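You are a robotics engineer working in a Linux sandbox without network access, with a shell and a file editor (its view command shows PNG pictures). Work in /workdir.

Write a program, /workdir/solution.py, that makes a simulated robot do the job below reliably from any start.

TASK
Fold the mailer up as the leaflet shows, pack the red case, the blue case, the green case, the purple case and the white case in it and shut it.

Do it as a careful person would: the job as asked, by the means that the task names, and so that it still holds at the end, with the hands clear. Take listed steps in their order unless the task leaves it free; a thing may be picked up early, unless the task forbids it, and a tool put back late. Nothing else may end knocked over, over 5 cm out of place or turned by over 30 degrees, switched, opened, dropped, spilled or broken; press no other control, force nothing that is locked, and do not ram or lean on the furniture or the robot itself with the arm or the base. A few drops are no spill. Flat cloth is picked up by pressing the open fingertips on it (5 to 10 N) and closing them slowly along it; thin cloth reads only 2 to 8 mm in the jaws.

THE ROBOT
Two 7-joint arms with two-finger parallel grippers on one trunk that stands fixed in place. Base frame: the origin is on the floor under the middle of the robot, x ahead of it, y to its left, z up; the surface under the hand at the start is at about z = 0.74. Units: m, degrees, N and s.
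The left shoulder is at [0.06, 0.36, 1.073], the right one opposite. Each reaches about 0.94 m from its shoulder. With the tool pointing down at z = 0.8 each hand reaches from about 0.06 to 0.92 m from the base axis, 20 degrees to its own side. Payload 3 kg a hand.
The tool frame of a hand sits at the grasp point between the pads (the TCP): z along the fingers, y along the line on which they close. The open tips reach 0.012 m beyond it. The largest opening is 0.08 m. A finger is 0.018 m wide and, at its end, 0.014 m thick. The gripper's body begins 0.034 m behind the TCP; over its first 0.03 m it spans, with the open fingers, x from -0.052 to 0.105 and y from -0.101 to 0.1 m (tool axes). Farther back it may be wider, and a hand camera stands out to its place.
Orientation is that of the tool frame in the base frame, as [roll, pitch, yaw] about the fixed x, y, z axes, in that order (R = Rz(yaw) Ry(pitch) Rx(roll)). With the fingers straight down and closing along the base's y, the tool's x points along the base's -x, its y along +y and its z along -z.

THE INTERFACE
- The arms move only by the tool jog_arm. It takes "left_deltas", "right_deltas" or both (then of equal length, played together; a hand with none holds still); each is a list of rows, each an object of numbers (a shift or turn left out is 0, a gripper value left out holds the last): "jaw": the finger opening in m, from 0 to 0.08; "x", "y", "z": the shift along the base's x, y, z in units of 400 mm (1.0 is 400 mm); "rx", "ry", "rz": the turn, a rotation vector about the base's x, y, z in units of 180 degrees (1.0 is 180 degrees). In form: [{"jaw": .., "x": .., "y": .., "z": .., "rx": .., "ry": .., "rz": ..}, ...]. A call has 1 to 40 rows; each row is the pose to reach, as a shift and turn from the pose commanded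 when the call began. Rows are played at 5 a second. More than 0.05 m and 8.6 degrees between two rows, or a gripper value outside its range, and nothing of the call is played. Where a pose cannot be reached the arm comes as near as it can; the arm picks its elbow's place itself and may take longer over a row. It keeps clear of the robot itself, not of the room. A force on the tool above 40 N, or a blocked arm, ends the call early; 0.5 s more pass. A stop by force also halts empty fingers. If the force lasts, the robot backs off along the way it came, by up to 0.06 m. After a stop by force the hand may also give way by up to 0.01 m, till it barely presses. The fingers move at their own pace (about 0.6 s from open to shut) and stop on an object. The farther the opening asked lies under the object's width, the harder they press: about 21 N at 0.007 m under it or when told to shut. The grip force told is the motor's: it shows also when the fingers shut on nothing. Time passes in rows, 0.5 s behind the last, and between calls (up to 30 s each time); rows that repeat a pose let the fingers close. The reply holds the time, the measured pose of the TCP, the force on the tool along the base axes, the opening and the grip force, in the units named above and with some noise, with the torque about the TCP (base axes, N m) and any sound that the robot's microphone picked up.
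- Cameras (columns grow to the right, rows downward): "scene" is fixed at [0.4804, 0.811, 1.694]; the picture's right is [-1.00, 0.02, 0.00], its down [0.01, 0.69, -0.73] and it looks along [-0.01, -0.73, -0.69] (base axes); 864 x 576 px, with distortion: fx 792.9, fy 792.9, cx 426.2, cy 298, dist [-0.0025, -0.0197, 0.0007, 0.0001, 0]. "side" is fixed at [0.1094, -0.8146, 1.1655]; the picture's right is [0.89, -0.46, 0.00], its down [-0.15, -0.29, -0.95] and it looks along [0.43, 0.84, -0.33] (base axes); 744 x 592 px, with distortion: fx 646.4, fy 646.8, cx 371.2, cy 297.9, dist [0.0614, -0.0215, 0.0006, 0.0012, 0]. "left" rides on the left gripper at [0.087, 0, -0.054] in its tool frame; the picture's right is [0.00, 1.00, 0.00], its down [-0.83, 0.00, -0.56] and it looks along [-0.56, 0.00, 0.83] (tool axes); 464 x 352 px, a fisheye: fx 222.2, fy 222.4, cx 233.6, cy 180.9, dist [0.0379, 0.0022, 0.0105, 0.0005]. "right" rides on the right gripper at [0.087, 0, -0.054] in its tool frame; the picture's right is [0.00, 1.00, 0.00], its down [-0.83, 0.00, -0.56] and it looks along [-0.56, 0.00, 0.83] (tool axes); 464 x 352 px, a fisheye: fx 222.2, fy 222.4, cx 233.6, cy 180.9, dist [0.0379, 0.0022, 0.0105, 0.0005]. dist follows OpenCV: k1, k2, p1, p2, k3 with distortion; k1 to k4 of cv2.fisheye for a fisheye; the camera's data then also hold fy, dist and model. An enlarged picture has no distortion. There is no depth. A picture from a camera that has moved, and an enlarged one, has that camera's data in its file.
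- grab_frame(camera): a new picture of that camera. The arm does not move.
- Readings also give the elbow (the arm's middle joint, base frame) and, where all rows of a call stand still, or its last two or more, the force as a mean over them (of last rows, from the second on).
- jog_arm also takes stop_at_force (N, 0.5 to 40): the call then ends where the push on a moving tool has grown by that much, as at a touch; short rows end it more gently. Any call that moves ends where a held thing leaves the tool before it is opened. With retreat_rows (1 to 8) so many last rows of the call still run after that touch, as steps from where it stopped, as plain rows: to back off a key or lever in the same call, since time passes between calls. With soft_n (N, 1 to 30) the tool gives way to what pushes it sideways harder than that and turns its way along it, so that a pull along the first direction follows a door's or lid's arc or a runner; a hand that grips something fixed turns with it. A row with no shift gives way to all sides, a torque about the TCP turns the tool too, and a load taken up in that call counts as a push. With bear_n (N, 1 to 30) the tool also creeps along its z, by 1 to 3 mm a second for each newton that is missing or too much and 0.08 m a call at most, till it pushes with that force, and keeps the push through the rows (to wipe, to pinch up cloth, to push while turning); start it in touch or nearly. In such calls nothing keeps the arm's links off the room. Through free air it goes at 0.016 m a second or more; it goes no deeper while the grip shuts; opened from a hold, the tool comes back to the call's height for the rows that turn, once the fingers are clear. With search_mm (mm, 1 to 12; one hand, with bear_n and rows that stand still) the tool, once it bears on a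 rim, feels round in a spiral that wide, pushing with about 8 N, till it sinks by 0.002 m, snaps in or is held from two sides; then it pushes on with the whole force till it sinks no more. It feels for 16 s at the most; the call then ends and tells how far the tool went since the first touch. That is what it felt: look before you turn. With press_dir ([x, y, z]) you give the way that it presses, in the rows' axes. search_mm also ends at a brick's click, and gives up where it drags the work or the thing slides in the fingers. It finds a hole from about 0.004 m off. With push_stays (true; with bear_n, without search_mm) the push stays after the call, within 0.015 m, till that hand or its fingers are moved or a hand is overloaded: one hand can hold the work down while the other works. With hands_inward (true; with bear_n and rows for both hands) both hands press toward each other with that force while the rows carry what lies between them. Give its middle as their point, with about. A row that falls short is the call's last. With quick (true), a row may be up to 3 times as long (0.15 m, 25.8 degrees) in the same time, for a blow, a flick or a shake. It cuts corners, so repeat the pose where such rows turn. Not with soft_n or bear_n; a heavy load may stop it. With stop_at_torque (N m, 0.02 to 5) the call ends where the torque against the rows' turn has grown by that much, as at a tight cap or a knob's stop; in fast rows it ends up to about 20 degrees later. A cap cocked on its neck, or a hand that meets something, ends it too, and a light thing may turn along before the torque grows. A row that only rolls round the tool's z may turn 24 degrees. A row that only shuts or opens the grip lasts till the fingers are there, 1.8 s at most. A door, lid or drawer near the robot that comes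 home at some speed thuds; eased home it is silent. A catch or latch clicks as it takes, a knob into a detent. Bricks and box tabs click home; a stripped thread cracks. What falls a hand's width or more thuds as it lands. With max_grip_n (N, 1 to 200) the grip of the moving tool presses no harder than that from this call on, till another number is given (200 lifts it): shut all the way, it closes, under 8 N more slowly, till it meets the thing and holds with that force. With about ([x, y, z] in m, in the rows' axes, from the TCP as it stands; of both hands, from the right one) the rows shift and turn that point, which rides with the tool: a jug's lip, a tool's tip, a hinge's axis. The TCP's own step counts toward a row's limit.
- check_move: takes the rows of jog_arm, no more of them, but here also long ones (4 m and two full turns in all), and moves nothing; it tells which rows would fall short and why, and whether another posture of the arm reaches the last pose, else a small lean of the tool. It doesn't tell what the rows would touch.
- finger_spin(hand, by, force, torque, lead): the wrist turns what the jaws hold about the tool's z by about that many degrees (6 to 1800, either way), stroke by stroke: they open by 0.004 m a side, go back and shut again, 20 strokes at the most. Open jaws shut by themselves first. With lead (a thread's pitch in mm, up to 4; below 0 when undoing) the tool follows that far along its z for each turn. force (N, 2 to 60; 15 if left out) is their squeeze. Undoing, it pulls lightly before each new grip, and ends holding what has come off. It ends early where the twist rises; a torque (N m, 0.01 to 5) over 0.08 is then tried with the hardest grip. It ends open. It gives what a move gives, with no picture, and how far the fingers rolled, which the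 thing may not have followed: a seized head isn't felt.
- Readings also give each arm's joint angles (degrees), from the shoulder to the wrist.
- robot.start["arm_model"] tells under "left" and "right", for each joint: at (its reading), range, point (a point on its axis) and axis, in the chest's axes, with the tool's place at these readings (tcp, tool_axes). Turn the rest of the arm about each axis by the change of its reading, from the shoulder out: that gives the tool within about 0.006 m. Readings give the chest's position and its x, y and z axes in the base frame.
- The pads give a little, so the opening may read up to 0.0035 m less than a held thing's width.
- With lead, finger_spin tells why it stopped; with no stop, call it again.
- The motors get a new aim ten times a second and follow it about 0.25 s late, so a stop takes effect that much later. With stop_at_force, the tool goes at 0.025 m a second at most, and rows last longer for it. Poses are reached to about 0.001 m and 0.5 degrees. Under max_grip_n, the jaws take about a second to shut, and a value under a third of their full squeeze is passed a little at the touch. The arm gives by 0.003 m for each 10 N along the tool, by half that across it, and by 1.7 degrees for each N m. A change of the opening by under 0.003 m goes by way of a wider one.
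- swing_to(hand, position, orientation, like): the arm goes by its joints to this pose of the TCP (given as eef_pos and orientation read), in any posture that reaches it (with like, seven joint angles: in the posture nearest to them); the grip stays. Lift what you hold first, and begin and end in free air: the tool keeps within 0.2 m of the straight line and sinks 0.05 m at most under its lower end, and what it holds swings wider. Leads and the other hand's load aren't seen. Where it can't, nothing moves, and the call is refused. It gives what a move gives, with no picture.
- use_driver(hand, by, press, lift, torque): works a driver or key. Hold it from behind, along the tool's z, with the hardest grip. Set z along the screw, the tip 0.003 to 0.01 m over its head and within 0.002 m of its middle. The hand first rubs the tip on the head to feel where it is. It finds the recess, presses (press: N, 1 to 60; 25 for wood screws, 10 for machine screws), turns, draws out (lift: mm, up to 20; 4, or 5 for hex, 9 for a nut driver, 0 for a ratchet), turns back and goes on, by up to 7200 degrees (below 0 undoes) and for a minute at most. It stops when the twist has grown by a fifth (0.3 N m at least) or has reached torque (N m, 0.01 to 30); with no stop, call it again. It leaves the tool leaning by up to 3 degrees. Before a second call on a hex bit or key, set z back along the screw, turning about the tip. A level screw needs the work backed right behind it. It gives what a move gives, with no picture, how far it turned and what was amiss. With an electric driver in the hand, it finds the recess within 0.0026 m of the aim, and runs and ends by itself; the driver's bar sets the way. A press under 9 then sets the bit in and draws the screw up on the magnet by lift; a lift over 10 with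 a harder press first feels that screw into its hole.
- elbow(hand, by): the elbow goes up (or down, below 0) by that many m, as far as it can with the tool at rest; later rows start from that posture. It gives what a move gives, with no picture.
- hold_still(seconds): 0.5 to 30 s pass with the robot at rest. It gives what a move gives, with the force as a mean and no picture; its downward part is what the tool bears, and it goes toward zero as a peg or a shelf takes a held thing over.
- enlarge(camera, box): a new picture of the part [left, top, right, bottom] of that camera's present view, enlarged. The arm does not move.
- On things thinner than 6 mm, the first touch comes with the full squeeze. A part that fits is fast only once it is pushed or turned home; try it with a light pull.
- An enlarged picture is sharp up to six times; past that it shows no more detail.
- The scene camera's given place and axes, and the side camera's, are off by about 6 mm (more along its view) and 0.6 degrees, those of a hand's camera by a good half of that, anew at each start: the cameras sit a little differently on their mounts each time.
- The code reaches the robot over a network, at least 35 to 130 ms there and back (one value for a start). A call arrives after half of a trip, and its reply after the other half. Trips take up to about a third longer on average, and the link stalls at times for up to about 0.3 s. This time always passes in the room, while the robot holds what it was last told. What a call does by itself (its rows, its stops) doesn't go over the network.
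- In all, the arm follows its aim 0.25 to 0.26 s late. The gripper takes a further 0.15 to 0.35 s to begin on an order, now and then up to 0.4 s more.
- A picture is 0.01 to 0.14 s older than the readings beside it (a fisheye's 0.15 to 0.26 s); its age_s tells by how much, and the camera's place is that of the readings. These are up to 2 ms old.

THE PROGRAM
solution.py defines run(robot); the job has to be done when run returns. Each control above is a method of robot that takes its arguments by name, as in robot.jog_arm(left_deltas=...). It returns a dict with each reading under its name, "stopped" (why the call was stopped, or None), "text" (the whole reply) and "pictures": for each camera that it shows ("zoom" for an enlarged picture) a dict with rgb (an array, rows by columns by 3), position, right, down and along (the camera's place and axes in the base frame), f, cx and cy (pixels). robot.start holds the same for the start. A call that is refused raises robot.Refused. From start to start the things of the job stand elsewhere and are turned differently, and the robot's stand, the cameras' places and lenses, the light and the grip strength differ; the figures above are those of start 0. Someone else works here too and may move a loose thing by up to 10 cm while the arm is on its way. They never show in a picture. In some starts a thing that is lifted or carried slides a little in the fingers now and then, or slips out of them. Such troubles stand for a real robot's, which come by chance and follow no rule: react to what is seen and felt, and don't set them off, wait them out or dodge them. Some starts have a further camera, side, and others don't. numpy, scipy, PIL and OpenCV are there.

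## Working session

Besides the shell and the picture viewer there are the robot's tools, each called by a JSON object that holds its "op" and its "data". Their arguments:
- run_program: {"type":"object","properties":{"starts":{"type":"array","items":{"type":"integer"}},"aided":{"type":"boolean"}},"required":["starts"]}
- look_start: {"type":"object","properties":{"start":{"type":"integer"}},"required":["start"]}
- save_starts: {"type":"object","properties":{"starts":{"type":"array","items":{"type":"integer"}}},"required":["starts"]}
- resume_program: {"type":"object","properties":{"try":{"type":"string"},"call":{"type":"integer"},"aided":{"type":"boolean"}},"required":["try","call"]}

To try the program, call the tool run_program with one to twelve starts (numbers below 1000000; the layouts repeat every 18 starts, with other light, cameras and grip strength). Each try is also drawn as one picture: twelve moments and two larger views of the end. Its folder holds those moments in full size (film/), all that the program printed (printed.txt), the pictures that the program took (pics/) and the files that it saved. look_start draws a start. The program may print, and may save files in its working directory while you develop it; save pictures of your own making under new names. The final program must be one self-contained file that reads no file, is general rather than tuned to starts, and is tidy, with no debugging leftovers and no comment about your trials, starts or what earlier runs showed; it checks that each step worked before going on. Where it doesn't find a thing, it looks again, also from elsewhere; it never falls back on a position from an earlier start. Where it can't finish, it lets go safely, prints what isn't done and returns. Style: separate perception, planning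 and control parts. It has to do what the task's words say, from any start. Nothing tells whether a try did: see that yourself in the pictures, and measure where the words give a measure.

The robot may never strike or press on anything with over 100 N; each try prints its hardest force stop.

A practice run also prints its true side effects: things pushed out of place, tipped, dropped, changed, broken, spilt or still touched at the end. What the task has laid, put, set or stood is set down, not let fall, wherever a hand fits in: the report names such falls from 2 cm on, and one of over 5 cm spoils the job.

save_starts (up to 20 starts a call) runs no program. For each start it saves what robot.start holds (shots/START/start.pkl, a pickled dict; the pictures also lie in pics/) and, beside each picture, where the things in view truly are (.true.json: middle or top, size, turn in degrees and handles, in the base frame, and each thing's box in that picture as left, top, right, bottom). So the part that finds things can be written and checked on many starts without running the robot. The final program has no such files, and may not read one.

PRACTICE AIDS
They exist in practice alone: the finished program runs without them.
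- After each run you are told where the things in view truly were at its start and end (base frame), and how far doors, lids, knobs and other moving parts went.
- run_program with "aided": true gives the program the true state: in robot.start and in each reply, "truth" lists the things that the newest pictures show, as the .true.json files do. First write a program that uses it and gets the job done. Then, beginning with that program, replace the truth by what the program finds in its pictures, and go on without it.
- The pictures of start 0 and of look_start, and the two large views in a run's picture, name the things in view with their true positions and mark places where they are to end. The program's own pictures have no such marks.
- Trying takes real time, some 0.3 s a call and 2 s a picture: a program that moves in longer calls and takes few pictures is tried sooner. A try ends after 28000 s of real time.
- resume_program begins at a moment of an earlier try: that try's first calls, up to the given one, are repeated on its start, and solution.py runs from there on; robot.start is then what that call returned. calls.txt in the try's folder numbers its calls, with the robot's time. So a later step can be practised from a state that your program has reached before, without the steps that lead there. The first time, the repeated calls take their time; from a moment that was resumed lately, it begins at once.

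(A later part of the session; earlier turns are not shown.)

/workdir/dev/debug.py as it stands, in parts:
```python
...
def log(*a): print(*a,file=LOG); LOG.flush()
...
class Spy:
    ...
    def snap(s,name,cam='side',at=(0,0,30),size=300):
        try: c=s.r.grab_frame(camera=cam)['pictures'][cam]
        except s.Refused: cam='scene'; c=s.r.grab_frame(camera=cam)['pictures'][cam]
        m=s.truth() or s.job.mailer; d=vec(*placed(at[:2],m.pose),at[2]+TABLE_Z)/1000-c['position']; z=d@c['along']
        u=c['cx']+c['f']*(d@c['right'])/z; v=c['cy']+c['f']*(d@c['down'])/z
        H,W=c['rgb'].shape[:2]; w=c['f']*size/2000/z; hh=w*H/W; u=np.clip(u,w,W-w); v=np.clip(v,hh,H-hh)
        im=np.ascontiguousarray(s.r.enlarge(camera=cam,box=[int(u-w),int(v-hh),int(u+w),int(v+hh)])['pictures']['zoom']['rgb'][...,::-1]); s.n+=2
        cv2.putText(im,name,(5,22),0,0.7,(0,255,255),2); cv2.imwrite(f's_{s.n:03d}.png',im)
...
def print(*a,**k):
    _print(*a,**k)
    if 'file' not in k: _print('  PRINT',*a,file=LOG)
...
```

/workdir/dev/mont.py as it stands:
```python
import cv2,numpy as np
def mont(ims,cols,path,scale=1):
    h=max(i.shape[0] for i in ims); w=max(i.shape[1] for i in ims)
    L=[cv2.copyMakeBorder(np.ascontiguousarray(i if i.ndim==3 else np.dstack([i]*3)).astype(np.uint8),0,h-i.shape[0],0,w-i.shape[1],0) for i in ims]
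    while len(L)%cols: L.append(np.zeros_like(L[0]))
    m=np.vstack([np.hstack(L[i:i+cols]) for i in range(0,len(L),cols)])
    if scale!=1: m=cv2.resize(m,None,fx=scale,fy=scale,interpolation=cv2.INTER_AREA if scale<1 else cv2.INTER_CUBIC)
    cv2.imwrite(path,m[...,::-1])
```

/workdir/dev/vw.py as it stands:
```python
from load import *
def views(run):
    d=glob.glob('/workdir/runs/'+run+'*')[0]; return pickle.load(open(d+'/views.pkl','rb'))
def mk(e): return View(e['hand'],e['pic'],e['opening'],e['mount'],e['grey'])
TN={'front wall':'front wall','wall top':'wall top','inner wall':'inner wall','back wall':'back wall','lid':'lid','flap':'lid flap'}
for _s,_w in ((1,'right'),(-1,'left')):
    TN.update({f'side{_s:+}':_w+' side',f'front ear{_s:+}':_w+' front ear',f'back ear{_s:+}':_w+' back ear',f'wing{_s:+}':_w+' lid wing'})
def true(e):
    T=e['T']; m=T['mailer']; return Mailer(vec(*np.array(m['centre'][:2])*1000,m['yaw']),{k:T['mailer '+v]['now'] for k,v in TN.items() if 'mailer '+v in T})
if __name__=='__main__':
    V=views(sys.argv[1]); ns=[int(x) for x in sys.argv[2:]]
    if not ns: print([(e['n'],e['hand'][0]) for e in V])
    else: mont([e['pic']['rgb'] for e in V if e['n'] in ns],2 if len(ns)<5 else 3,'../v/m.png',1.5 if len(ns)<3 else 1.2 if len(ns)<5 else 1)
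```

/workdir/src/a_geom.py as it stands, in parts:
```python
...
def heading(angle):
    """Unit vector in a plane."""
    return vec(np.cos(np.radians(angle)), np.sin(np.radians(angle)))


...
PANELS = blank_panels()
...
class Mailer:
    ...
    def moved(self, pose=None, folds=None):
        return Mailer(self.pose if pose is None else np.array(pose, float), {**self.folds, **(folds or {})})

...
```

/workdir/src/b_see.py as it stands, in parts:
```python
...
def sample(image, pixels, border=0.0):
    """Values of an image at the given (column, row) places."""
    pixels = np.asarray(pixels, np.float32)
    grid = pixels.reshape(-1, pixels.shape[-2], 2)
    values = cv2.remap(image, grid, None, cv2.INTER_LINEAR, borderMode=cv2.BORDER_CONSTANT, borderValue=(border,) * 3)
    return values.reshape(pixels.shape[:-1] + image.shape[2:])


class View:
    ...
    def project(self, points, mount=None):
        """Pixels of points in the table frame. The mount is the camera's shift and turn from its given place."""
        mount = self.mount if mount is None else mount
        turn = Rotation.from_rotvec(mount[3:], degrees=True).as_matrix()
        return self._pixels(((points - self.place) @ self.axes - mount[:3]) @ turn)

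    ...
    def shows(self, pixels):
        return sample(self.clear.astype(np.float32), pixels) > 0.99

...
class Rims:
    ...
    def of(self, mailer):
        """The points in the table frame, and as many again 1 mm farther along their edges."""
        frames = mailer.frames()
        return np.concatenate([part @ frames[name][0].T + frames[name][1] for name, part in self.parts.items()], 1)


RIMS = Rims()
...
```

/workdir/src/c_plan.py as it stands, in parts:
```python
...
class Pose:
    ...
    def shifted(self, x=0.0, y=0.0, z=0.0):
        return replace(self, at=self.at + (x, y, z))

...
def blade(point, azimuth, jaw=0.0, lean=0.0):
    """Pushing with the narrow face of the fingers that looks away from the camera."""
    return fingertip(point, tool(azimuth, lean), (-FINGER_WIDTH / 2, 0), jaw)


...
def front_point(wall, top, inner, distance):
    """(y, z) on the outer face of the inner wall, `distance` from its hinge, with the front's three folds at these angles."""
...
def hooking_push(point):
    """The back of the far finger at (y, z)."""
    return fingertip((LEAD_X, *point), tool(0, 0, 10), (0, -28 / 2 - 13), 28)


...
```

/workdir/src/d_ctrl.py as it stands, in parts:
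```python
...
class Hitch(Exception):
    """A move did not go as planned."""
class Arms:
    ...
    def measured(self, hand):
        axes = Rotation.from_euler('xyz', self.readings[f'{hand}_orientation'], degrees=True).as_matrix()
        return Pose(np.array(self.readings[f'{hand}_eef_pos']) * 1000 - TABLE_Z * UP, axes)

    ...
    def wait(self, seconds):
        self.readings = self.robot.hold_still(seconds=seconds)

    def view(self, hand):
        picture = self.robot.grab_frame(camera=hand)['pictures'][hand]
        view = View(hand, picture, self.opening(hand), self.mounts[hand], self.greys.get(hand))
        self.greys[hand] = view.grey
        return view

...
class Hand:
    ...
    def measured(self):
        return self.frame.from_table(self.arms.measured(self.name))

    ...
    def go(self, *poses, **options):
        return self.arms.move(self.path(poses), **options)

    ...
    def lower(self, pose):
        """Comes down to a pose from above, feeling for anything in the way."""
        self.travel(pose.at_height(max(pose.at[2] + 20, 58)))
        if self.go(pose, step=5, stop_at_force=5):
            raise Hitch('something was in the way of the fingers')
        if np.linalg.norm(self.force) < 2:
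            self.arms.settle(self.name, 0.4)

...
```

```bash
cd /workdir && for r in 024 025 027; do echo == $r; awk '/^def run/,0' runs/${r}_start4/solution.py; done | cut -c1-220; for r in 019 020 021 022 023; do echo == $r; cut -c1-150 runs/${r}_start4/log.txt | tail -14; done
```

```text
== 024
def run(robot):
    b=B(robot); b.frame(); b.st('start')
    e=Edge((0,-135.5),(0,1),36)
    p,R,J=e.pose(-5,100)
    b.go(right=[((100,-100,130),slab(1)),(p,R,J)],left=((-50,85,110),slab(-1),80))
    pin2(b,'left',(-50,85),slab(-1),80,28)
    u,pre=gait(b,'right',e,76,n=8,lift=12)
    curl(b,'right',e,u-7,[(6,4),(13,14),(16,35),(18,55),(20,75),(22,95),(40,92),(58,86)])
    b.snap('up','side',(0,-60,40),300)
    b.still(10); b.st('dwelt',['right'])
    b.go(right=[e.pose(45,55,lean=22),e.pose(5,55,lean=22),e.pose(0,100,lean=10)],step=10); b.st('rel',['right'])
    b.snap('rel','side',(0,-60,40),300)
== 025
def run(robot):
    b=B(robot); b.frame(); b.st('start'); x=62
    def T(y,z,J=28,rho=10):
        Q=rot('x',rho); return (np.array([x,y,z])+Q@np.array([0,-J/2-13,12.2]),Q@slab(1),J)
    b.go(right=[T(-105,100),T(-105,48)]); b.st('slab',['right'])
    S=[(37,47,2),(55,68,6),(68,84,6),(80,88,6),(90,86,4)]
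    for a,c in zip(S,S[1:]):
        b.go(right=[T(*(chain(*s,26)+(2,0))) for s in np.linspace(a,c,7)[1:]]); b.st('push',['right'])
        if c[0]>60: b.snap('p','side',(50,-50,40),200)
    for z in (36,30,24,18):
        b.go(right=[T(-19,z,rho=np.interp(z,[20,42],[0,10]))],step=2); b.st('down',['right'])
        if z in(30,18): b.snap('p','side',(50,-50,40),200)
== 027
def run(robot):
    b=B(robot); b.frame(); b.st('start'); x=62
    def O(y,z,J=28,rho=10):
        Q=rot('x',rho); return (np.array([x,y,z])+Q@np.array([0,J/2,12.2]),Q@slab(1),J)
    p,R=b.cur('right'); log(p-rot('x',10)@np.array([0,14,12.2]))
    for k in range(2):
        b.go(right=[O(-57.5,34,32,20)]*3,step=3); b.st('lift',['right'])
        b.go(right=[O(-57.5,33,32,8)]*3,step=3); b.st('press',['right'])
    b.snap('p','side',(50,-50,40),200)
    for z in (30,26,22,18,14):
        if b.go(right=[O(-57.5,z,32,np.interp(z,[20,33],[0,8]))]*2,step=2): break
        b.st('down',['right'])
    b.snap('p','side',(50,-50,40),200)
== 019
start t=149 |l [-56.1   0.3  15. ] F[-6.4 -2.6 17.5] j19.7 |r [129.8   0.  110.2] F[ 0.4  0.2 -0.3] j0.0 |M[0. 0. 1.] -76.0 t0 | lbe=89 lfe=94 ls=76 r
   purple [ 157.5 -161.9   13. ] -25.0
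[124.6 -83.5  35. ]
above t=150 |l [-56.    0.4  14.9] F[-6.3 -3.  19.4] j19.7 |r [126.3 -83.3  85.1] F[-0.7  0.2  0.4] j0.0 |M[0. 0. 1.] -76.0 t0 | lbe=89 lfe=94 ls=76 r
   purple [ 147.8 -126.5   13. ] -22.0
down t=151 |l [-55.9   0.4  14.9] F[-3.7 -3.8 19.1] j19.7 |r [124.5 -83.4  38.4] F[-0.7 -1.3 10.6] j0.0 |M[ 1.  -0.2  1. ] -76.0 t0 | lbe=89 lfe=94 ls
   purple [ 142.4 -110.7   14. ] -21.0
== 020
   ! ['right hand out of reach, approached as far as the arm can: row 2 (row 2: the arm would meet the other arm; short by 0.004 m and 0.0 degrees)']
raise t=202 |r [ -50.1 -130.2   51. ] F[-0.   0.3 -1.1] j0.0 |M[1.9 3.6 1. ] -76.0 t0 | lbe=89 lfe=94 ls=76
   ! ['right hand out of reach, approached as far as the arm can: row 2 (row 2: the arm would meet the other arm; short by 0.006 m and 0.0 degrees)']
raise t=203 |r [ -50.2 -130.2   51. ] F[ 0.2 -0.7  0.4] j0.0 |M[1.9 3.6 1. ] -76.0 t0 | lbe=89 lfe=94 ls=76
rel t=205 |r [ -50.  -174.1  108.8] F[-0.8  0.3 -0.1] j0.0 |M[1.9 3.6 1. ] -76.0 t0 | lbe=89 lfe=94 ls=76 rbe=86
slab t=208 |r [  68.6 -210.5   30.6] F[-0.3  0.2 -0.2] j49.5 |M[1.9 3.6 1. ] -76.0 t0 | lbe=89 ls=76 rbe=86
push t=211 |r [  67.7 -186.5   30.6] F[ 0.6  0.3 -0.7] j49.5 |M[1.9 3.6 1. ] -76.0 t0 | lbe=89 ls=76 rbe=86 rfe=86
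push t=214 |r [  68.8 -161.1   46.8] F[1.1 1.  0.2] j49.5 |M[1.9 3.6 1. ] -76.0 t0 | lbe=89 ls=76 rfe=86
push t=216 |r [  67.8 -135.3   54.8] F[0.8 0.2 0.1] j49.5 |M[1.9 3.6 1. ] -76.0 t0 | lbe=89 ls=76 rfe=86
push t=218 |r [  68.1 -121.3   59.3] F[ 0.8 -0.7  0.2] j49.5 |M[1.9 3.6 1. ] -76.0 t0 | lbe=89 ls=76 rfe=86
push t=220 |r [  68.3 -106.8   59. ] F[-0.  -0.1  0.2] j49.5 |M[1.9 3.6 1. ] -76.0 t0 | lbe=89 ls=76 rfe=86
push t=221 |r [ 69.1 -93.1  54.9] F[-0.  -0.2 -0.3] j49.5 |M[1.9 3.6 1. ] -76.0 t0 | lbe=89 ls=76 rfe=86
push t=223 |r [ 66.8 -82.8  50.5] F[-3.8 -0.5  5.2] j49.7 |M[1.9 3.6 1. ] -76.0 t0 | lbe=89 rfe=100 rs=82
push t=224 |r [ 64.1 -76.9  46.9] F[-6.5  2.5 10. ] j50.0 |M[1.9 3.6 1. ] -76.0 t0 | lbe=89 rfe=114 rs=91
== 021
start t=177 |l [-58.   -0.5  98.6] F[-0.9  0.8 -1.3] j20.0 |r [82.9 78.9 91.1] F[-0.3 -0.  -0.5] j0.1 |M[0. 0. 1.] -76.0 t0 | lbe=89 lfe=94 ls=76 rbe=
pin t=186 |l [-47.8  86.1  14.9] F[-7.1 -6.4 27.3] j79.8 |M[1.5 1.7 1. ] -76.0 t0 | lbe=89 ls=76 rbe=86
low t=190 |r [  -1.3 -151.    12.5] F[ 1.5 -1.1  1.8] j35.9 |M[1.5 1.7 1. ] -76.0 t0 | lbe=89 ls=76 rfe=86
 push u=8.4 t=197 |r [  -0.7 -141.6   12.2] F[ 1.4 -9.5  1.3] j35.9 |M[1.9 3.6 1. ] -77.0 t0 | lbe=89 ls=76 rfe=85
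 lifted t=200 |r [   1.  -140.5   18. ] F[-0.4 -6.4 -0.2] j35.9 |M[1.9 3.6 1. ] -77.0 t0 | fw=5 iw=2 lbe=89 ls=76 rfe=85 wt=3
 swapped t=202 |r [   2.6 -140.    18.3] F[ 2.4 -7.4  0.7] j36.4 |M[2.2 4.6 1. ] -76.0 t0 | fw=5 iw=2 lbe=89 ls=76 rfe=85 wt=3
 both t=204 |r [   0.5 -138.8   12.4] F[  2.2 -12.6   3.1] j36.3 |M[2.2 4.6 1. ] -76.0 t0 | fw=5 iw=2 lbe=89 ls=76 rfe=85 wt=3
raise t=206 |r [   0.5 -137.5   18.3] F[  1.9 -10.8   1.9] j36.3 |M[2.2 4.6 1. ] -76.0 t0 | fw=7 iw=4 lbe=89 ls=76 rfe=85 wt=5
raise t=207 |r [   0.7 -134.    28. ] F[  2.2 -12.1   2.2] j36.3 |M[2.4 5.6 1. ] -76.0 t0 | fw=10 iw=9 lbe=89 ls=76 rfe=85 wt=10
raise t=209 |r [   0.6 -129.8   35.3] F[  3.5 -12.4   4.2] j36.3 |M[2.4 5.6 1. ] -76.0 t0 | fw=11 iw=14 lbe=89 ls=76 rfe=85 wt=15
raise t=210 |r [   0.6 -121.5   43.4] F[ 3.4 -8.4  3.2] j36.3 |M[2.4 5.6 1. ] -76.0 t0 | fw=10 iw=14 lbe=89 ls=76 rfe=85 wt=33
raise t=212 |r [   0.6 -113.2   50.2] F[ 2.8 -4.4  1.4] j36.3 |M[2.4 5.6 1. ] -76.0 t0 | fw=14 iw=13 lbe=89 ls=76 rfe=85 wt=42
   ! ['right hand out of reach, approached as far as the arm can: row 6 (row 6: the arm would meet the other arm; short by 0.004 m and 0.0 degrees)']
raise t=214 |r [   0.5 -105.9   53.6] F[ 1.3 -4.4  0. ] j36.1 |M[2.4 5.6 1. ] -76.0 t0 | fw=15 iw=13 lbe=89 ls=76 rfe=85 wt=51
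== 022
pin t=186 |l [-48.   86.1  14.9] F[-7.3 -6.5 27.4] j79.8 |M[0.2 1.  1. ] -76.0 t0 | lbe=89 ls=76 rbe=86
low t=190 |r [  -1.7 -151.5   12.3] F[-0.5  0.  -0.3] j36.2 |M[0.2 1.  1. ] -76.0 t0 | lbe=89 ls=76 rfe=86
 push u=6.0 t=195 |r [  -0.2 -143.    12.6] F[ 2.2 -8.3  3.4] j35.8 |M[0.5 1.9 1. ] -77.0 t0 | lbe=89 ls=76 rfe=86
 lifted t=198 |r [   2.  -141.2   17.9] F[ 1.2 -6.   2.6] j35.8 |M[1.7 2.7 1. ] -76.0 t0 | fw=5 iw=2 lbe=89 ls=76 rfe=85 wt=3
 swapped t=201 |r [   3.6 -141.2   17.9] F[ 1.8 -4.6  0.8] j36.3 |M[1.9 3.6 1. ] -76.0 t0 | fw=5 iw=2 lbe=89 ls=76 rfe=85 wt=3
 both t=202 |r [   1.5 -139.6   12.5] F[ 2.  -9.2  1.8] j36.1 |M[1.9 3.6 1. ] -76.0 t0 | fw=5 iw=2 lbe=89 ls=76 rfe=85 wt=3
raise t=204 |r [   1.5 -137.9   21.2] F[ 1.6 -3.6 -0.3] j36.4 |M[1.9 3.6 1. ] -76.0 t0 | fw=10 iw=4 lbe=89 ls=76 rfe=85 wt=6
raise t=205 |r [   0.3 -135.6   29. ] F[ 0.7 -2.2 -0.7] j36.4 |M[1.9 3.6 2. ] -76.0 t0 | fw=14 iw=6 lbe=89 ls=76 rfe=85 wt=8
raise t=207 |r [   0.8 -131.1   38.3] F[-1.3 -3.4 -0.9] j36.1 |M[2.2 4.6 1. ] -76.0 t0 | fw=19 iw=9 lbe=89 ls=76 rfe=85 wt=10
raise t=208 |r [   0.2 -123.7   48.1] F[ 0.7 -3.1 -0.3] j36.3 |M[2.2 4.6 1. ] -76.0 t0 | fw=29 iw=9 lbe=89 ls=76 rfe=85 wt=10
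raise t=209 |r [   0.8 -114.8   57.5] F[ 0.3 -2.9 -0.3] j36.0 |M[2.2 4.6 1. ] -76.0 t0 | fw=39 iw=9 lbe=89 ls=76 rfe=85 wt=10
raise t=211 |r [   0.6 -103.6   65.8] F[-0.4 -2.3 -0.5] j35.6 |M[2.2 4.6 1. ] -76.0 t0 | fw=51 iw=7 lbe=89 ls=76 rfe=85 wt=9
raise t=212 |r [  0.7 -91.3  71.4] F[-0.4 -1.7  0. ] j35.6 |M[2.2 4.6 1. ] -76.0 t0 | fw=63 iw=6 lbe=89 lfe=94 ls=76 wt=8
rel t=217 |r [   0.7 -163.1  107.7] F[ 0.8 -0.9  0.4] j35.9 |M[2.2 4.6 1. ] -76.0 t0 | fw=29 iw=1 lbe=89 ls=76 rbe=86 wt=1
== 023
start t=216 |l [-48.8  84.4  14.9] F[-3.3  0.9 27.7] j80.1 |r [  -1.7 -168.1  107.6] F[ 0.3 -0.1  0.2] j35.9 |M[0. 0. 1.] -76.0 t0 | fw=29 iw=1 lbe=89
slab t=219 |r [  63.1 -169.4   37.4] F[-0.2  0.3 -0.5] j30.1 |M[0. 0. 1.] -76.0 t0 | fw=29 iw=1 lbe=89 ls=76 rfe=85 wt=1
push t=221 |r [  62.6 -119.5   65. ] F[ 1.3 -2.3  0. ] j30.0 |M[0.5 1.9 1. ] -76.0 t0 | fw=59 iw=4 lbe=89 ls=76 rfe=85 wt=5
push t=224 |r [ 61.8 -88.6  73.9] F[-0.4 -2.3 -0.6] j29.5 |M[0.5 1.9 1. ] -76.0 t0 | fw=84 iw=5 lbe=89 ls=76 rfe=88 wt=6
push t=226 |r [ 62.  -65.3  69.7] F[-0.9 -2.7  5.2] j30.1 |M[0.5 1.9 1. ] -76.0 t0 | fw=99 iw=11 lbe=89 rfe=139 rs=76 wt=14
push t=227 |r [ 61.9 -54.9  63. ] F[  2.4 -19.   22.7] j28.0 |M[0.5 1.9 1. ] -76.0 t0 | fw=102 iw=10 lbe=89 rfe=148 rs=73 wt=24
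push t=228 |r [ 61.7 -53.5  62.2] F[  5.  -24.3  30.5] j27.8 |M[0.5 1.9 1. ] -75.0 t0 | fw=103 iw=8 lbe=89 rfe=146 rs=71 wt=24
   ! ['stopped in row 2 (right hand): the force on the tool passed its limit at 46 N (the readings are from after the stop); the commanded pose is now
down t=229 |r [ 61.7 -50.4  65.9] F[-0.8 -2.2  7.3] j30.7 |M[-0.7  9.5  1. ] -73.0 t0 | fw=102 iw=7 lbe=89 rfe=138 rs=69 wt=20
   ! ['stopped in row 11 (right hand): the force on the tool passed its limit at 41 N (the readings are from after the stop); the commanded pose is no
down t=232 |r [ 60.8 -44.   65.3] F[-0.2 -1.6  6.8] j30.4 |M[-2.7 14.1  1. ] -69.0 t0 | fw=103 iw=6 lbe=89 rfe=137 rs=67 wt=20
   ! ['stopped in row 12 (right hand): the force on the tool passed its limit at 42 N (the readings are from after the stop); the commanded pose is no
down t=235 |r [ 60.9 -40.3  64.7] F[-0.5 -1.1  2.5] j30.1 |M[-4.6 26.9  1. ] -68.0 t0 | fw=98 iw=3 lbe=89 ls=66 rfe=111 rs=66 wt=15
```

```bash
cd /workdir && mkdir -p x && cat > x/f1.py <<'E'

def straight_push(wall, shift, force):
    y, z = front_point(wall, 7, 5, 35) - (0, 11) + force * heading(-wall) / (1.3, 2.5)
    return blade((0, y + shift, z), -90, 36, 8)
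def curl_front(hand):
    start = blade((0,-135.5,-9.5), -90, 36, 8)
    hand.lower(start.shifted(y=-8))
    if not hand.go(start.shifted(y=6), step=0.8, stop_at_force=2):
        raise Hitch('the fingers did not meet the front edge')
    shift = hand.measured.at[1] - start.at[1] - 0.5
    log('shift',shift)
    def P(wall,force):
        k=min(1,wall/8)
        y, z = front_point(wall, 7*k, 5*k, 35) - (0, 11) + force * heading(-wall) / (1.3, 2.5)
        return blade((0, y + shift, z), -90, 36, 8)
    hand.go(*[P(6*s,4+3*s) for s in np.linspace(0,1,8)])
    for a in range(6,70,8):
        hand.go(*[P(w,np.interp(w,(6,30),(7,0))) for w in np.arange(a+2,a+9,2)])
    hand.arms.wait(5)
    hand.go(P(50,0).shifted(y=-3),P(30,0).shifted(y=-8),P(30,0).shifted(y=-12,z=60),step=10)
def hook_front(hand):
    hand.lower(hooking_push((-138, 42)))
    states = [(35, 6, 4), (60, 7, 5), (75,8,5),(88, 9, 6), (90, 25, 8), (90,45,8), (90,65,8), (90, 86, 4)]
    for a, b in zip(states, states[1:]):
        hand.go(*[hooking_push(front_point(*state, 26) + (2, 0)) for state in np.linspace(a, b, 7)[1:]])
    SPY.snap('hook','side',(50,-50,40),220)
E
./mk dev 4 056_start4 4 x/f1.py
```

```text
resume /workdir/runs/056_start4 call 91
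```

{"op": "resume_program", "data": {"try": "056_start4", "call": 91, "aided": true}}

```text
start 4: the program ran to its end; ended at 258 s after 11 calls; force stops 0; side effects: none; picture: runs/057_start4/film.png
truly, at the start (base frame, m): mailer middle [0.547, 0.011, 0.741], turned -76.0 degrees; red case middle [0.559, 0.287, 0.753], turned -109.0 degrees; mailer inside top [0.549, 0.012, 0.743], turned -76.0 degrees; blue case middle [0.748, 0.236, 0.753], turned 63.0 degrees; green case middle [0.633, 0.238, 0.753], turned -141.0 degrees; purple case middle [0.435, -0.18, 0.753], turned -25.0 degrees; white case middle [0.752, -0.123, 0.753], turned 8.0 degrees; mailer right back ear middle [0.647, -0.083, 0.741], turned to 0.0 degrees (shut 90.0, open 0.0); mailer right side middle [0.575, -0.101, 0.741], turned to 0.0 degrees (shut 90.0, open 0.0); mailer right lid wing middle [0.716, -0.056, 0.741], turned to 0.0 degrees (shut 90.0, open 0.0); wooden cloth tray middle [0.564, -0.32, 0.76], turned -90.0 degrees; mailer right front ear middle [0.501, -0.118, 0.741], turned to 0.0 degrees (shut 90.0, open 0.0); mailer back wall middle [0.621, 0.029, 0.741], turned to -0.0 degrees (shut 90.0, open 0.0); mailer lid middle [0.689, 0.045, 0.741], turned to -0.0 degrees (shut 90.0, open 0.0); casting flask middle [0.734, 0.48, 0.816], turned 90.0 degrees; mailer lid flap middle [0.752, 0.061, 0.741], turned to 0.0 degrees (shut 90.0, open 0.0)
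truly, at the end (base frame, m): mailer middle [0.572, -0.008, 0.742], turned -82.0 degrees; red case middle [0.559, 0.287, 0.753], turned -109.0 degrees; mailer inside top [0.574, -0.008, 0.743], turned -82.0 degrees; blue case middle [0.748, 0.236, 0.753], turned 63.0 degrees; green case middle [0.633, 0.238, 0.753], turned -141.0 degrees; purple case middle [0.435, -0.18, 0.753], turned -25.0 degrees; white case middle [0.75, -0.154, 0.753], turned 0.0 degrees; mailer right front ear middle [0.52, -0.096, 0.762], turned to 60.1 degrees (shut 90.0, open 0.0); mailer left front ear middle [0.483, 0.077, 0.76], turned to 5.6 degrees (shut 90.0, open 0.0); mailer wall top middle [0.476, -0.023, 0.741], turned to 0.0 degrees (shut 90.0, open 0.0); mailer inner wall middle [0.455, -0.026, 0.742], turned to 0.9 degrees (shut 90.0, open 0.0); mailer front wall middle [0.498, -0.019, 0.742], turned to -0.0 degrees (shut 90.0, open 0.0); mailer right side middle [0.586, -0.106, 0.76], turned to 82.1 degrees (shut 90.0, open 0.0); mailer left side middle [0.558, 0.09, 0.76], turned to 81.4 degrees (shut 90.0, open 0.0); mailer right back ear middle [0.637, -0.078, 0.763], turned to 87.0 degrees (shut 90.0, open 0.0); mailer left back ear middle [0.631, 0.103, 0.759], turned to -7.5 degrees (shut 90.0, open 0.0)
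truly, parts that move: mailer right back ear turns from 90 (shut) to 0 (open) degrees: 0 at the start, -25 to 151.4 on the way, 87 at the end; mailer right side turns from 90 (shut) to 0 (open) degrees: 0 at the start, 0 to 144.8 on the way, 82.1 at the end; mailer right lid wing turns from 90 (shut) to 0 (open) degrees: 0 at the start, 0 to 0 on the way, 0 at the end; mailer right front ear turns from 90 (shut) to 0 (open) degrees: 0 at the start, -25.1 to 106.5 on the way, 60.1 at the end; mailer back wall turns from 90 (shut) to 0 (open) degrees: -0 at the start, -0 to 0.9 on the way, 0 at the end; mailer lid turns from 90 (shut) to 0 (open) degrees: -0 at the start, -0.1 to -0 on the way, 0 at the end; mailer lid flap turns from 90 (shut) to 0 (open) degrees: 0 at the start, 0 to 0 on the way, 0 at the end; mailer left back ear turns from 90 (shut) to 0 (open) degrees: 0 at the start, -23.8 to 0.1 on the way, -7.5 at the end
Looking again: the fingers did not meet the front edge
FAILED it did not work in 1 tries
```

```bash
cd /workdir && ./lg 057 4
```

```text
== 057_start4
#### 4 folding and latching the front wall (call 91, 230 s)
93 235s lower<touch |r -50,85.4,20.5 F-0,1,-1 j79.7 | 
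94 237s touch<pin |r -50,84.8,15.1 F0,1,0 j79.7 |  touch
95 239s pin<pin_card |r -50,85.2,14.9 F-6,-6,24 j79.7 | 
97 247s lower<curl_front |l -1,-154.2,1.4 F1,1,-0 j35.5 |r F27 | 
98 251s curl_front<fold_front |l -1,-140.0,1.6 F-0,-0,-0 j35.5 |r F28 | 
  PRINT Looking again: the fingers did not meet the front edge
  FIT 2v matched 0.94 cpu 3.5 err [-0.2 -1.1  0. ] fe+=85/60 fe-=84/6 be-=86/-8 fw=0/-0 wt=1/0 iw=2/1
```

```bash
cd /workdir && paste <(cut -c1-75 runs/056_start4/calls.txt | head -95) <(cut -c1-75 runs/057_start4/calls.txt | head -95) | awk 'NR%3==1' | head -40; ./lg 056_start4 '1|2|3' | cut -c1-150
```

```text
1 2.0 s jog_arm	1 2.0 s jog_arm
4 5.4 s jog_arm	4 5.4 s jog_arm
7 9.3 s jog_arm	7 9.4 s jog_arm
10 16.6 s jog_arm	10 16.7 s jog_arm
13 22.8 s jog_arm	13 22.7 s jog_arm
16 29.3 s jog_arm	16 28.9 s jog_arm
19 34.5 s jog_arm	19 34.0 s jog_arm
22 43.2 s jog_arm	22 42.6 s jog_arm
25 62.9 s hold_still	25 62.2 s hold_still
28 68.0 s grab_frame	28 67.3 s grab_frame
31 74.1 s jog_arm	31 73.3 s jog_arm
34 80.3 s jog_arm	34 79.6 s jog_arm
37 87.7 s jog_arm	37 86.8 s jog_arm
40 96.4 s jog_arm	40 95.4 s jog_arm
43 105.0 s jog_arm	43 104.0 s jog_arm
46 122.7 s jog_arm	46 121.6 s jog_arm
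49 126.9 s jog_arm	49 125.8 s jog_arm
52 133.1 s jog_arm	52 131.9 s jog_arm
55 141.7 s jog_arm	55 140.7 s jog_arm
58 151.1 s jog_arm	58 150.0 s jog_arm
61 162.2 s hold_still	61 161.0 s hold_still
64 166.7 s grab_frame	64 165.5 s grab_frame
67 173.1 s jog_arm	67 172.0 s jog_arm
70 179.6 s jog_arm	70 178.3 s jog_arm
73 190.6 s hold_still	73 189.5 s hold_still
76 197.2 s jog_arm	76 196.0 s jog_arm
79 208.4 s jog_arm	79 207.4 s jog_arm
82 211.8 s grab_frame	82 210.3 s grab_frame
85 221.7 s jog_arm	85 219.5 s jog_arm
88 229.0 s jog_arm	88 226.1 s jog_arm
91 233.5 s grab_frame	91 230.5 s grab_frame
94 240.6 s jog_arm	94 237.4 s jog_arm
== 056_start4
#### 1 folding up the sides (call 9, 9 s)
11 19s lower<touch |l -58,-0.6,19.8 F1,0,-0 j36.3 | 
12 21s touch<pin |l -58,-0.0,15.3 F-0,0,0 j36.3 |  touch
13 23s pin<pin_card |l -57,0.6,14.8 F-5,-6,24 j36.3 | 
15 27s lower<touch |l F28 |r 148,-1.0,15.5 F-0,-1,0 j0.0 | 
16 29s touch<pry_up |l F29 |r 148,-0.8,12.2 F-2,1,1 j0.0 |  M1.5,1.1,-76 t0 touch
17 32s pry_up<fold_panel |l F29 |r 143,-0.8,13.1 F6,2,-0 j0.0 | 
18 33s pry_up<fold_panel |l F29 |r 143,-0.8,12.8 F10,-1,2 j0.0 | 
19 34s pry_up<fold_panel |l F29 |r 143,-0.7,12.8 F13,-1,0 j0.0 | 
20 40s pry_up<fold_panel |l F30 |r 132,-0.3,39.8 F9,1,3 j0.0 | s+=44
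21 42s pry_up<fold_panel |l F29 |r 148,-0.2,33.7 F-0,-0,-0 j0.0 | s+=18
22 43s fold_panel<fold_sides |l F28 |r 146,-0.8,13.3 F0,-0,-0 j0.0 | 
23 48s fold_panel<fold_sides |l F28 |r 101,0.1,41.7 F4,0,1 j0.0 | s+=103
24 50s fold_panel<fold_sides |l F28 |r 84,0.4,33.7 F9,-3,8 j0.0 | s+=141 fe+=-12 be+=-12
25 63s wait<fold_panel |l F28 |r F9 | s+=144 fe+=-24 be+=-23
26 65s fold_panel<fold_sides |l F27 |r 127,-1.4,63.8 F0,1,0 j0.0 | s+=86 fe+=-10 be+=-10
  FIT 2v matched 0.93 cpu 0.7 err [ 0.6  0.3 -0.7] s+=90/86
31 74s lower<touch |r -58,-0.7,18.8 F-1,-0,1 j35.8 | 
32 76s touch<pin |r -58,0.0,15.3 F-0,0,0 j35.8 |  touch
33 78s pin<pin_card |r -57,0.6,15.0 F-2,-8,23 j35.8 | 
35 83s lower<touch |l 148,-0.8,17.9 F-1,1,-0 j0.1 |r F29 |  M0.6,0.5,-76 t0
36 85s touch<pry_up |l 148,-0.5,12.6 F-0,0,1 j0.1 |r F29 |  touch
37 88s pry_up<fold_panel |l 142,0.0,12.2 F7,-1,2 j0.1 |r F28 | 
38 89s pry_up<fold_panel |l 142,0.1,12.3 F12,1,2 j0.1 |r F28 | 
39 95s pry_up<fold_panel |l 126,-0.0,39.6 F-0,0,0 j0.1 |r F28 | s-=12
40 96s pry_up<fold_panel |l 147,-0.4,34.9 F-1,-0,0 j0.1 |r F29 | 
41 98s fold_panel<fold_sides |l 144,0.2,14.4 F-0,-0,1 j0.1 |r F29 | 
42 102s fold_panel<fold_sides |l 100,0.4,41.5 F3,1,0 j0.1 |r F29 | s-=102 M-0.9,2.2,-76 t0
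43 105s fold_panel<fold_sides |l 82,0.2,32.4 F13,-4,11 j0.1 |r F27 | s-=143 fe-=-16 be-=-16
44 118s wait<fold_panel |l F10 |r F28 | s-=146 fe-=-28 be-=-28
45 120s fold_panel<fold_sides |l 126,-0.6,63.8 F-0,-0,-0 j0.1 |r F27 | s-=87 fe-=-13 be-=-13
  FIT 2v matched 0.89 cpu 0.8 err [-0.1  0.4 -0.8] s-=91/87
#### 2 folding in the ears (call 48, 123 s)
50 129s lower<touch |l -62,1.4,19.7 F0,0,-0 j35.6 | 
51 131s touch<pin |l -62,0.4,15.5 F0,0,0 j35.6 |  touch
52 133s pin<pin_card |l -62,0.8,15.3 F-5,-5,18 j35.9 | 
54 137s lower<fold_ear |l F20 |r 124,-81.4,34.6 F1,-1,0 j0.1 | 
55 142s fold_ear<fold_ears |l F21 |r 75,-42.4,36.6 F-0,-0,0 j0.1 | fe+=148
56 146s wait<fold_ear |l F20 | 
57 148s fold_ear<fold_ears |l F19 |r 83,-76.4,76.3 F-0,-0,0 j0.1 | fe+=85
59 153s lower<fold_ear |l F20 |r 123,84.4,35.9 F-0,-0,0 j0.1 | 
60 158s fold_ear<fold_ears |l F20 |r 74,43.7,35.8 F0,0,1 j0.1 | be+=148
61 162s wait<fold_ear |l F20 | 
62 164s fold_ear<fold_ears |l F19 |r 81,80.0,75.2 F-0,-0,-1 j0.1 | s+=84 be+=85
  FIT 2v matched 0.94 cpu 1.1 err [-0.2  0.8 -0.9] fe+=88/85 be+=87/85
67 173s lower<touch |r -62,0.5,19.2 F-0,-1,-0 j35.5 | 
68 175s touch<pin |r -62,1.0,15.3 F0,0,-0 j35.5 |  touch
69 177s pin<pin_card |r -61,1.4,14.9 F-2,-5,18 j35.5 | 
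71 181s lower<fold_ear |l 120,-84.1,33.4 F-1,0,0 j0.1 |r F21 | 
72 186s fold_ear<fold_ears |l 73,-43.2,35.1 F0,-0,-1 j0.1 |r F19 | fe-=148 M-0.1,1.2,-77 t0
73 191s wait<fold_ear |r F19 | 
74 193s fold_ear<fold_ears |l 79,-80.2,75.9 F0,-0,0 j0.1 |r F19 | s-=84 fe-=84
76 197s lower<fold_ear |l 119,83.3,35.3 F-0,-1,1 j0.1 |r F22 | 
77 202s fold_ear<fold_ears |l 73,42.7,37.1 F0,0,1 j0.1 |r F21 | s-=86 be-=148
78 207s wait<fold_ear |r F21 | 
79 208s fold_ear<fold_ears |l 82,79.8,74.8 F-1,-0,-0 j0.1 |r F19 | be-=86
  FIT 2v matched 1.00 cpu 1.1 err [-0.   0.5 -0.9] fe-=87/84 be-=88/86
#### 3 bringing the mailer to the edge of the table (call 82, 212 s)
83 216s make_way<go_to_station |r 211,-6.4,196.7 F-0,0,-0 j79.7 | 
85 222s lower<slide_mailer |l -98,-0.4,27.9 F-1,0,0 j26.1 | 
86 225s grip<slide_mailer |l -99,-0.4,28.0 F0,-0,0 j2.9 | s-=90 M-1.7,-0.6,-77 t0
87 227s slide_mailer<go_to_station |l -150,-86.5,28.4 F0,-0,0 j2.9 |  M-56.5,-108.0,-90 t0
88 229s grip<slide_mailer |l -150,-86.4,28.5 F-0,-0,-0 j25.9 | s-=87
  FIT 2v matched 0.95 cpu 0.3 err [-0.1 -0.1 -0.2] 
  CASES  red:[561. 287.] m0.87 e1.8 a28
```

View /workdir/runs/057_start4/film.png

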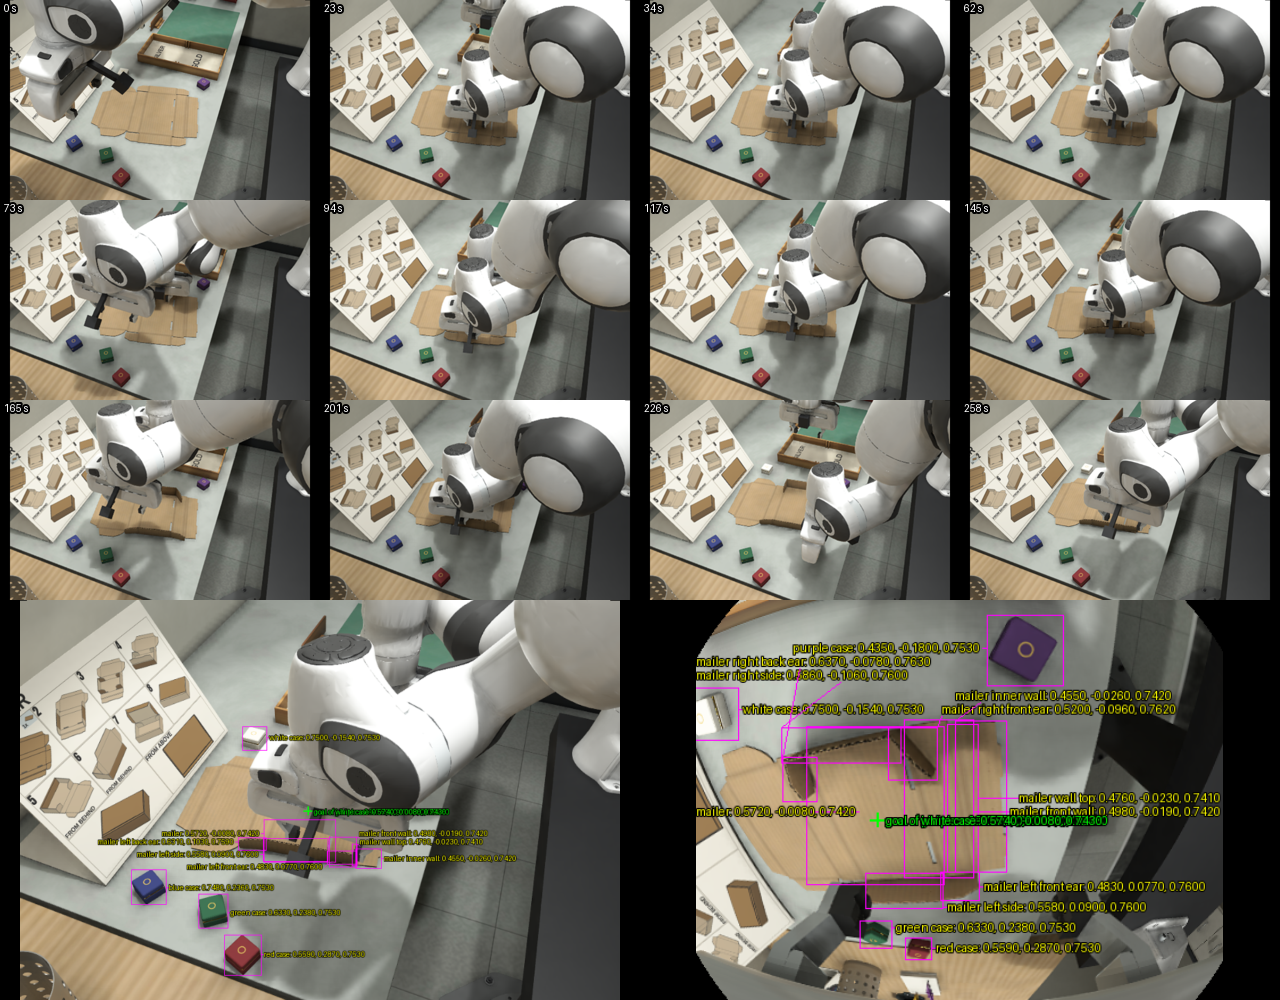

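```bash
cd /workdir/dev && cat load.py && cat > t6.py <<'E'
from vw import *
import time
def edge_score(view, mailer, names):
    pts=RIMS.of(mailer); sel=np.isin(RIMS.owner,names)&(pts[0][:,2]>8)
    px,ah=view.project(pts[:,sel]); al=(ah-px)/(np.linalg.norm(ah-px,axis=1,keepdims=True)+1e-9); n=al[:,::-1]*(1,-1)
    lines=px[:,None]+n[:,None]*np.arange(-2,2.1,1)[:,None]
    L=sample(view.shade,lines); st=np.abs(L[:,2:]-L[:,:-2]).max(1)
    return np.minimum(st,.3)*view.shows(px)
for run in sys.argv[1:]:
    V=views(run)
    for a,b in zip(V,V[1:]):
        if b['n']!=a['n']+1 or a['hand']!='left' or b['hand']!='right' or not a['guess']: continue
        m=true(b)
        if m.folds.get('side+1',0)<60: continue
        vs=[mk(a),mk(b)]
        for v in vs: v.shade=np.log(cv2.GaussianBlur(v.light,(0,0),.7)+10)
        o=f"{run} {a['n']} "
        for name in [k for k in PANELS if 'ear' in k]:
            if m.folds.get('side'+name[-2:],0)<60: continue
            A=np.arange(-15,131,3); S=np.array([np.concatenate([edge_score(v,m.moved(folds={name:x}),[name]) for v in vs]).mean() for x in A])
            k=S.argmax(); o+=f" | {name[0]}{name[-2]} t{m.folds.get(name,-99):.0f} e{A[k]} {S[k]:.2f}/{S[abs(A-A[k])>15].max():.2f}"
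        print(o)
E
python3 t6.py 055_start0 055_start3 055_start4 055_start7 056_start13 056_start3 056_start4 057; python3 vw.py 056_start4 81 82
```

```text
import glob,pickle,sys,os
sys.path.insert(0,'/workdir/dev')
from mont import mont
exec(''.join(open(f).read() for f in sorted(glob.glob('/workdir/src/[a-e]_*.py'))))
np.set_printoptions(precision=2,suppress=True,linewidth=200)
def overlay(v,m,match=None,z=2):
    im=cv2.resize(v.picture['rgb'],None,fx=z,fy=z,interpolation=cv2.INTER_CUBIC)
    cs,_=cv2.findContours(cv2.resize(v.clear.astype(np.uint8),None,fx=z,fy=z,interpolation=0),cv2.RETR_LIST,1); cv2.drawContours(im,cs,-1,(0,0,255),1)
    if m is not None:
        cs,_=cv2.findContours(v.silhouette(m,z),cv2.RETR_LIST,1); cv2.drawContours(im,cs,-1,(255,0,0),1)
    if match is not None:
        for e in match[2]: cv2.circle(im,tuple(np.round((e+.5)*z-.5).astype(int).tolist()),1,(0,255,0),-1)
    return im
055_start0 49  | f+ t-13 e-12 0.21/0.11 | b+ t-13 e-12 0.24/0.14
055_start0 66  | f+ t-13 e-9 0.18/0.11 | b+ t-13 e-12 0.23/0.13
055_start0 81  | f+ t-13 e-12 0.20/0.11 | b+ t-13 e-15 0.23/0.15 | f- t-11 e-9 0.05/0.03 | b- t-11 e-12 0.18/0.14
055_start3 66  | f+ t-13 e-12 0.21/0.11 | b+ t-13 e-12 0.20/0.13
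055_start3 100  | f+ t-13 e-12 0.20/0.10 | b+ t-13 e-9 0.20/0.13 | f- t-13 e-15 0.12/0.04 | b- t-13 e-9 0.23/0.13
055_start3 119  | f+ t84 e81 0.25/0.17 | b+ t81 e84 0.27/0.14 | f- t-13 e-15 0.12/0.04 | b- t-13 e-12 0.23/0.14
055_start3 138  | f+ t84 e84 0.22/0.16 | b+ t81 e81 0.25/0.13 | f- t54 e-9 0.02/0.00 | b- t45 e42 0.24/0.13
055_start4 39  | f+ t-13 e-12 0.23/0.12 | b+ t-13 e-15 0.22/0.14
055_start4 56  | f+ t-13 e-9 0.22/0.11 | b+ t-13 e-15 0.22/0.14
055_start4 71  | f+ t-13 e-12 0.23/0.12 | b+ t-13 e-15 0.23/0.14 | f- t-12 e-15 0.12/0.05 | b- t-12 e-9 0.19/0.14
055_start4 90  | f+ t78 e75 0.25/0.16 | b+ t82 e84 0.28/0.16 | f- t-12 e-15 0.12/0.05 | b- t-12 e-9 0.19/0.13
055_start4 109  | f+ t78 e75 0.25/0.16 | b+ t82 e84 0.28/0.15 | f- t80 e117 0.10/0.08 | b- t84 e81 0.22/0.11
055_start4 119  | f+ t78 e81 0.26/0.19 | b+ t82 e81 0.26/0.11 | f- t80 e81 0.22/0.16 | b- t84 e84 0.26/0.14
055_start7 39  | f+ t-11 e-12 0.20/0.10 | b+ t-11 e-12 0.23/0.15
055_start7 61  | f+ t-11 e-15 0.21/0.11 | b+ t-11 e-12 0.23/0.14 | f- t-11 e-9 0.13/0.08 | b- t-11 e-12 0.19/0.14
055_start7 80  | f+ t80 e81 0.28/0.20 | b+ t83 e84 0.27/0.13 | f- t-11 e-12 0.14/0.08 | b- t-11 e-9 0.19/0.13
055_start7 99  | f+ t80 e81 0.28/0.19 | b+ t83 e84 0.26/0.13 | f- t80 e99 0.15/0.14 | b- t84 e81 0.25/0.12
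055_start7 109  | f+ t80 e84 0.24/0.21 | b+ t83 e84 0.26/0.11 | f- t80 e81 0.20/0.16 | b- t84 e81 0.27/0.13
056_start13 38  | f+ t-13 e-15 0.13/0.05 | b+ t-13 e-12 0.23/0.13
056_start13 58  | f+ t-13 e-15 0.13/0.05 | b+ t-13 e-12 0.23/0.12 | f- t-9 e-9 0.20/0.11 | b- t-9 e-9 0.24/0.15
056_start13 75  | f+ t82 e84 0.16/0.12 | b+ t88 e87 0.24/0.15 | f- t-9 e-9 0.20/0.12 | b- t-9 e-9 0.23/0.15
056_start3 27  | f+ t-13 e-12 0.23/0.11 | b+ t-13 e-12 0.22/0.14
056_start3 46  | f+ t-13 e-12 0.22/0.11 | b+ t-13 e-9 0.21/0.12 | f- t-11 e-15 0.12/0.04 | b- t-11 e-9 0.22/0.13
056_start3 61  | f+ t54 e57 0.22/0.12 | b+ t29 e27 0.24/0.12 | f- t-11 e-12 0.13/0.05 | b- t-11 e-12 0.24/0.15
056_start3 78  | f+ t86 e87 0.22/0.18 | b+ t80 e81 0.25/0.13 | f- t-11 e-12 0.12/0.05 | b- t-11 e-12 0.23/0.14
056_start3 93  | f+ t86 e87 0.23/0.17 | b+ t80 e78 0.26/0.12 | f- t54 e57 0.11/0.08 | b- t25 e24 0.23/0.14
056_start3 110  | f+ t86 e87 0.24/0.18 | b+ t80 e81 0.27/0.13 | f- t85 e90 0.14/0.09 | b- t80 e78 0.27/0.18
056_start3 119  | f+ t86 e87 0.24/0.18 | b+ t80 e84 0.26/0.12 | f- t85 e87 0.24/0.16 | b- t80 e81 0.28/0.15
056_start3 127  | f+ t86 e87 0.22/0.15 | b+ t80 e84 0.27/0.13 | f- t85 e84 0.25/0.15 | b- t80 e81 0.27/0.16
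056_start4 28  | f+ t-10 e-9 0.23/0.12 | b+ t-10 e-12 0.23/0.14
056_start4 47  | f+ t-10 e-9 0.23/0.13 | b+ t-10 e-15 0.22/0.14 | f- t-13 e-15 0.10/0.04 | b- t-13 e-9 0.20/0.12
056_start4 64  | f+ t85 e81 0.25/0.19 | b+ t85 e87 0.28/0.13 | f- t-13 e-15 0.11/0.04 | b- t-13 e-12 0.20/0.13
056_start4 81  | f+ t85 e84 0.25/0.18 | b+ t85 e87 0.28/0.14 | f- t84 e87 0.14/0.10 | b- t86 e84 0.24/0.10
056_start4 90  | f+ t85 e87 0.26/0.17 | b+ t85 e87 0.26/0.12 | f- t84 e84 0.23/0.17 | b- t86 e84 0.26/0.14
056_start4 130  | f+ t85 e90 0.21/0.14 | b+ t85 e87 0.27/0.12 | f- t84 e87 0.19/0.17 | b- t86 e84 0.26/0.12
057 101  | f+ t60 e57 0.25/0.14 | b+ t87 e90 0.13/0.07 | f- t6 e6 0.22/0.11 | b- t-8 e-6 0.11/0.04
```

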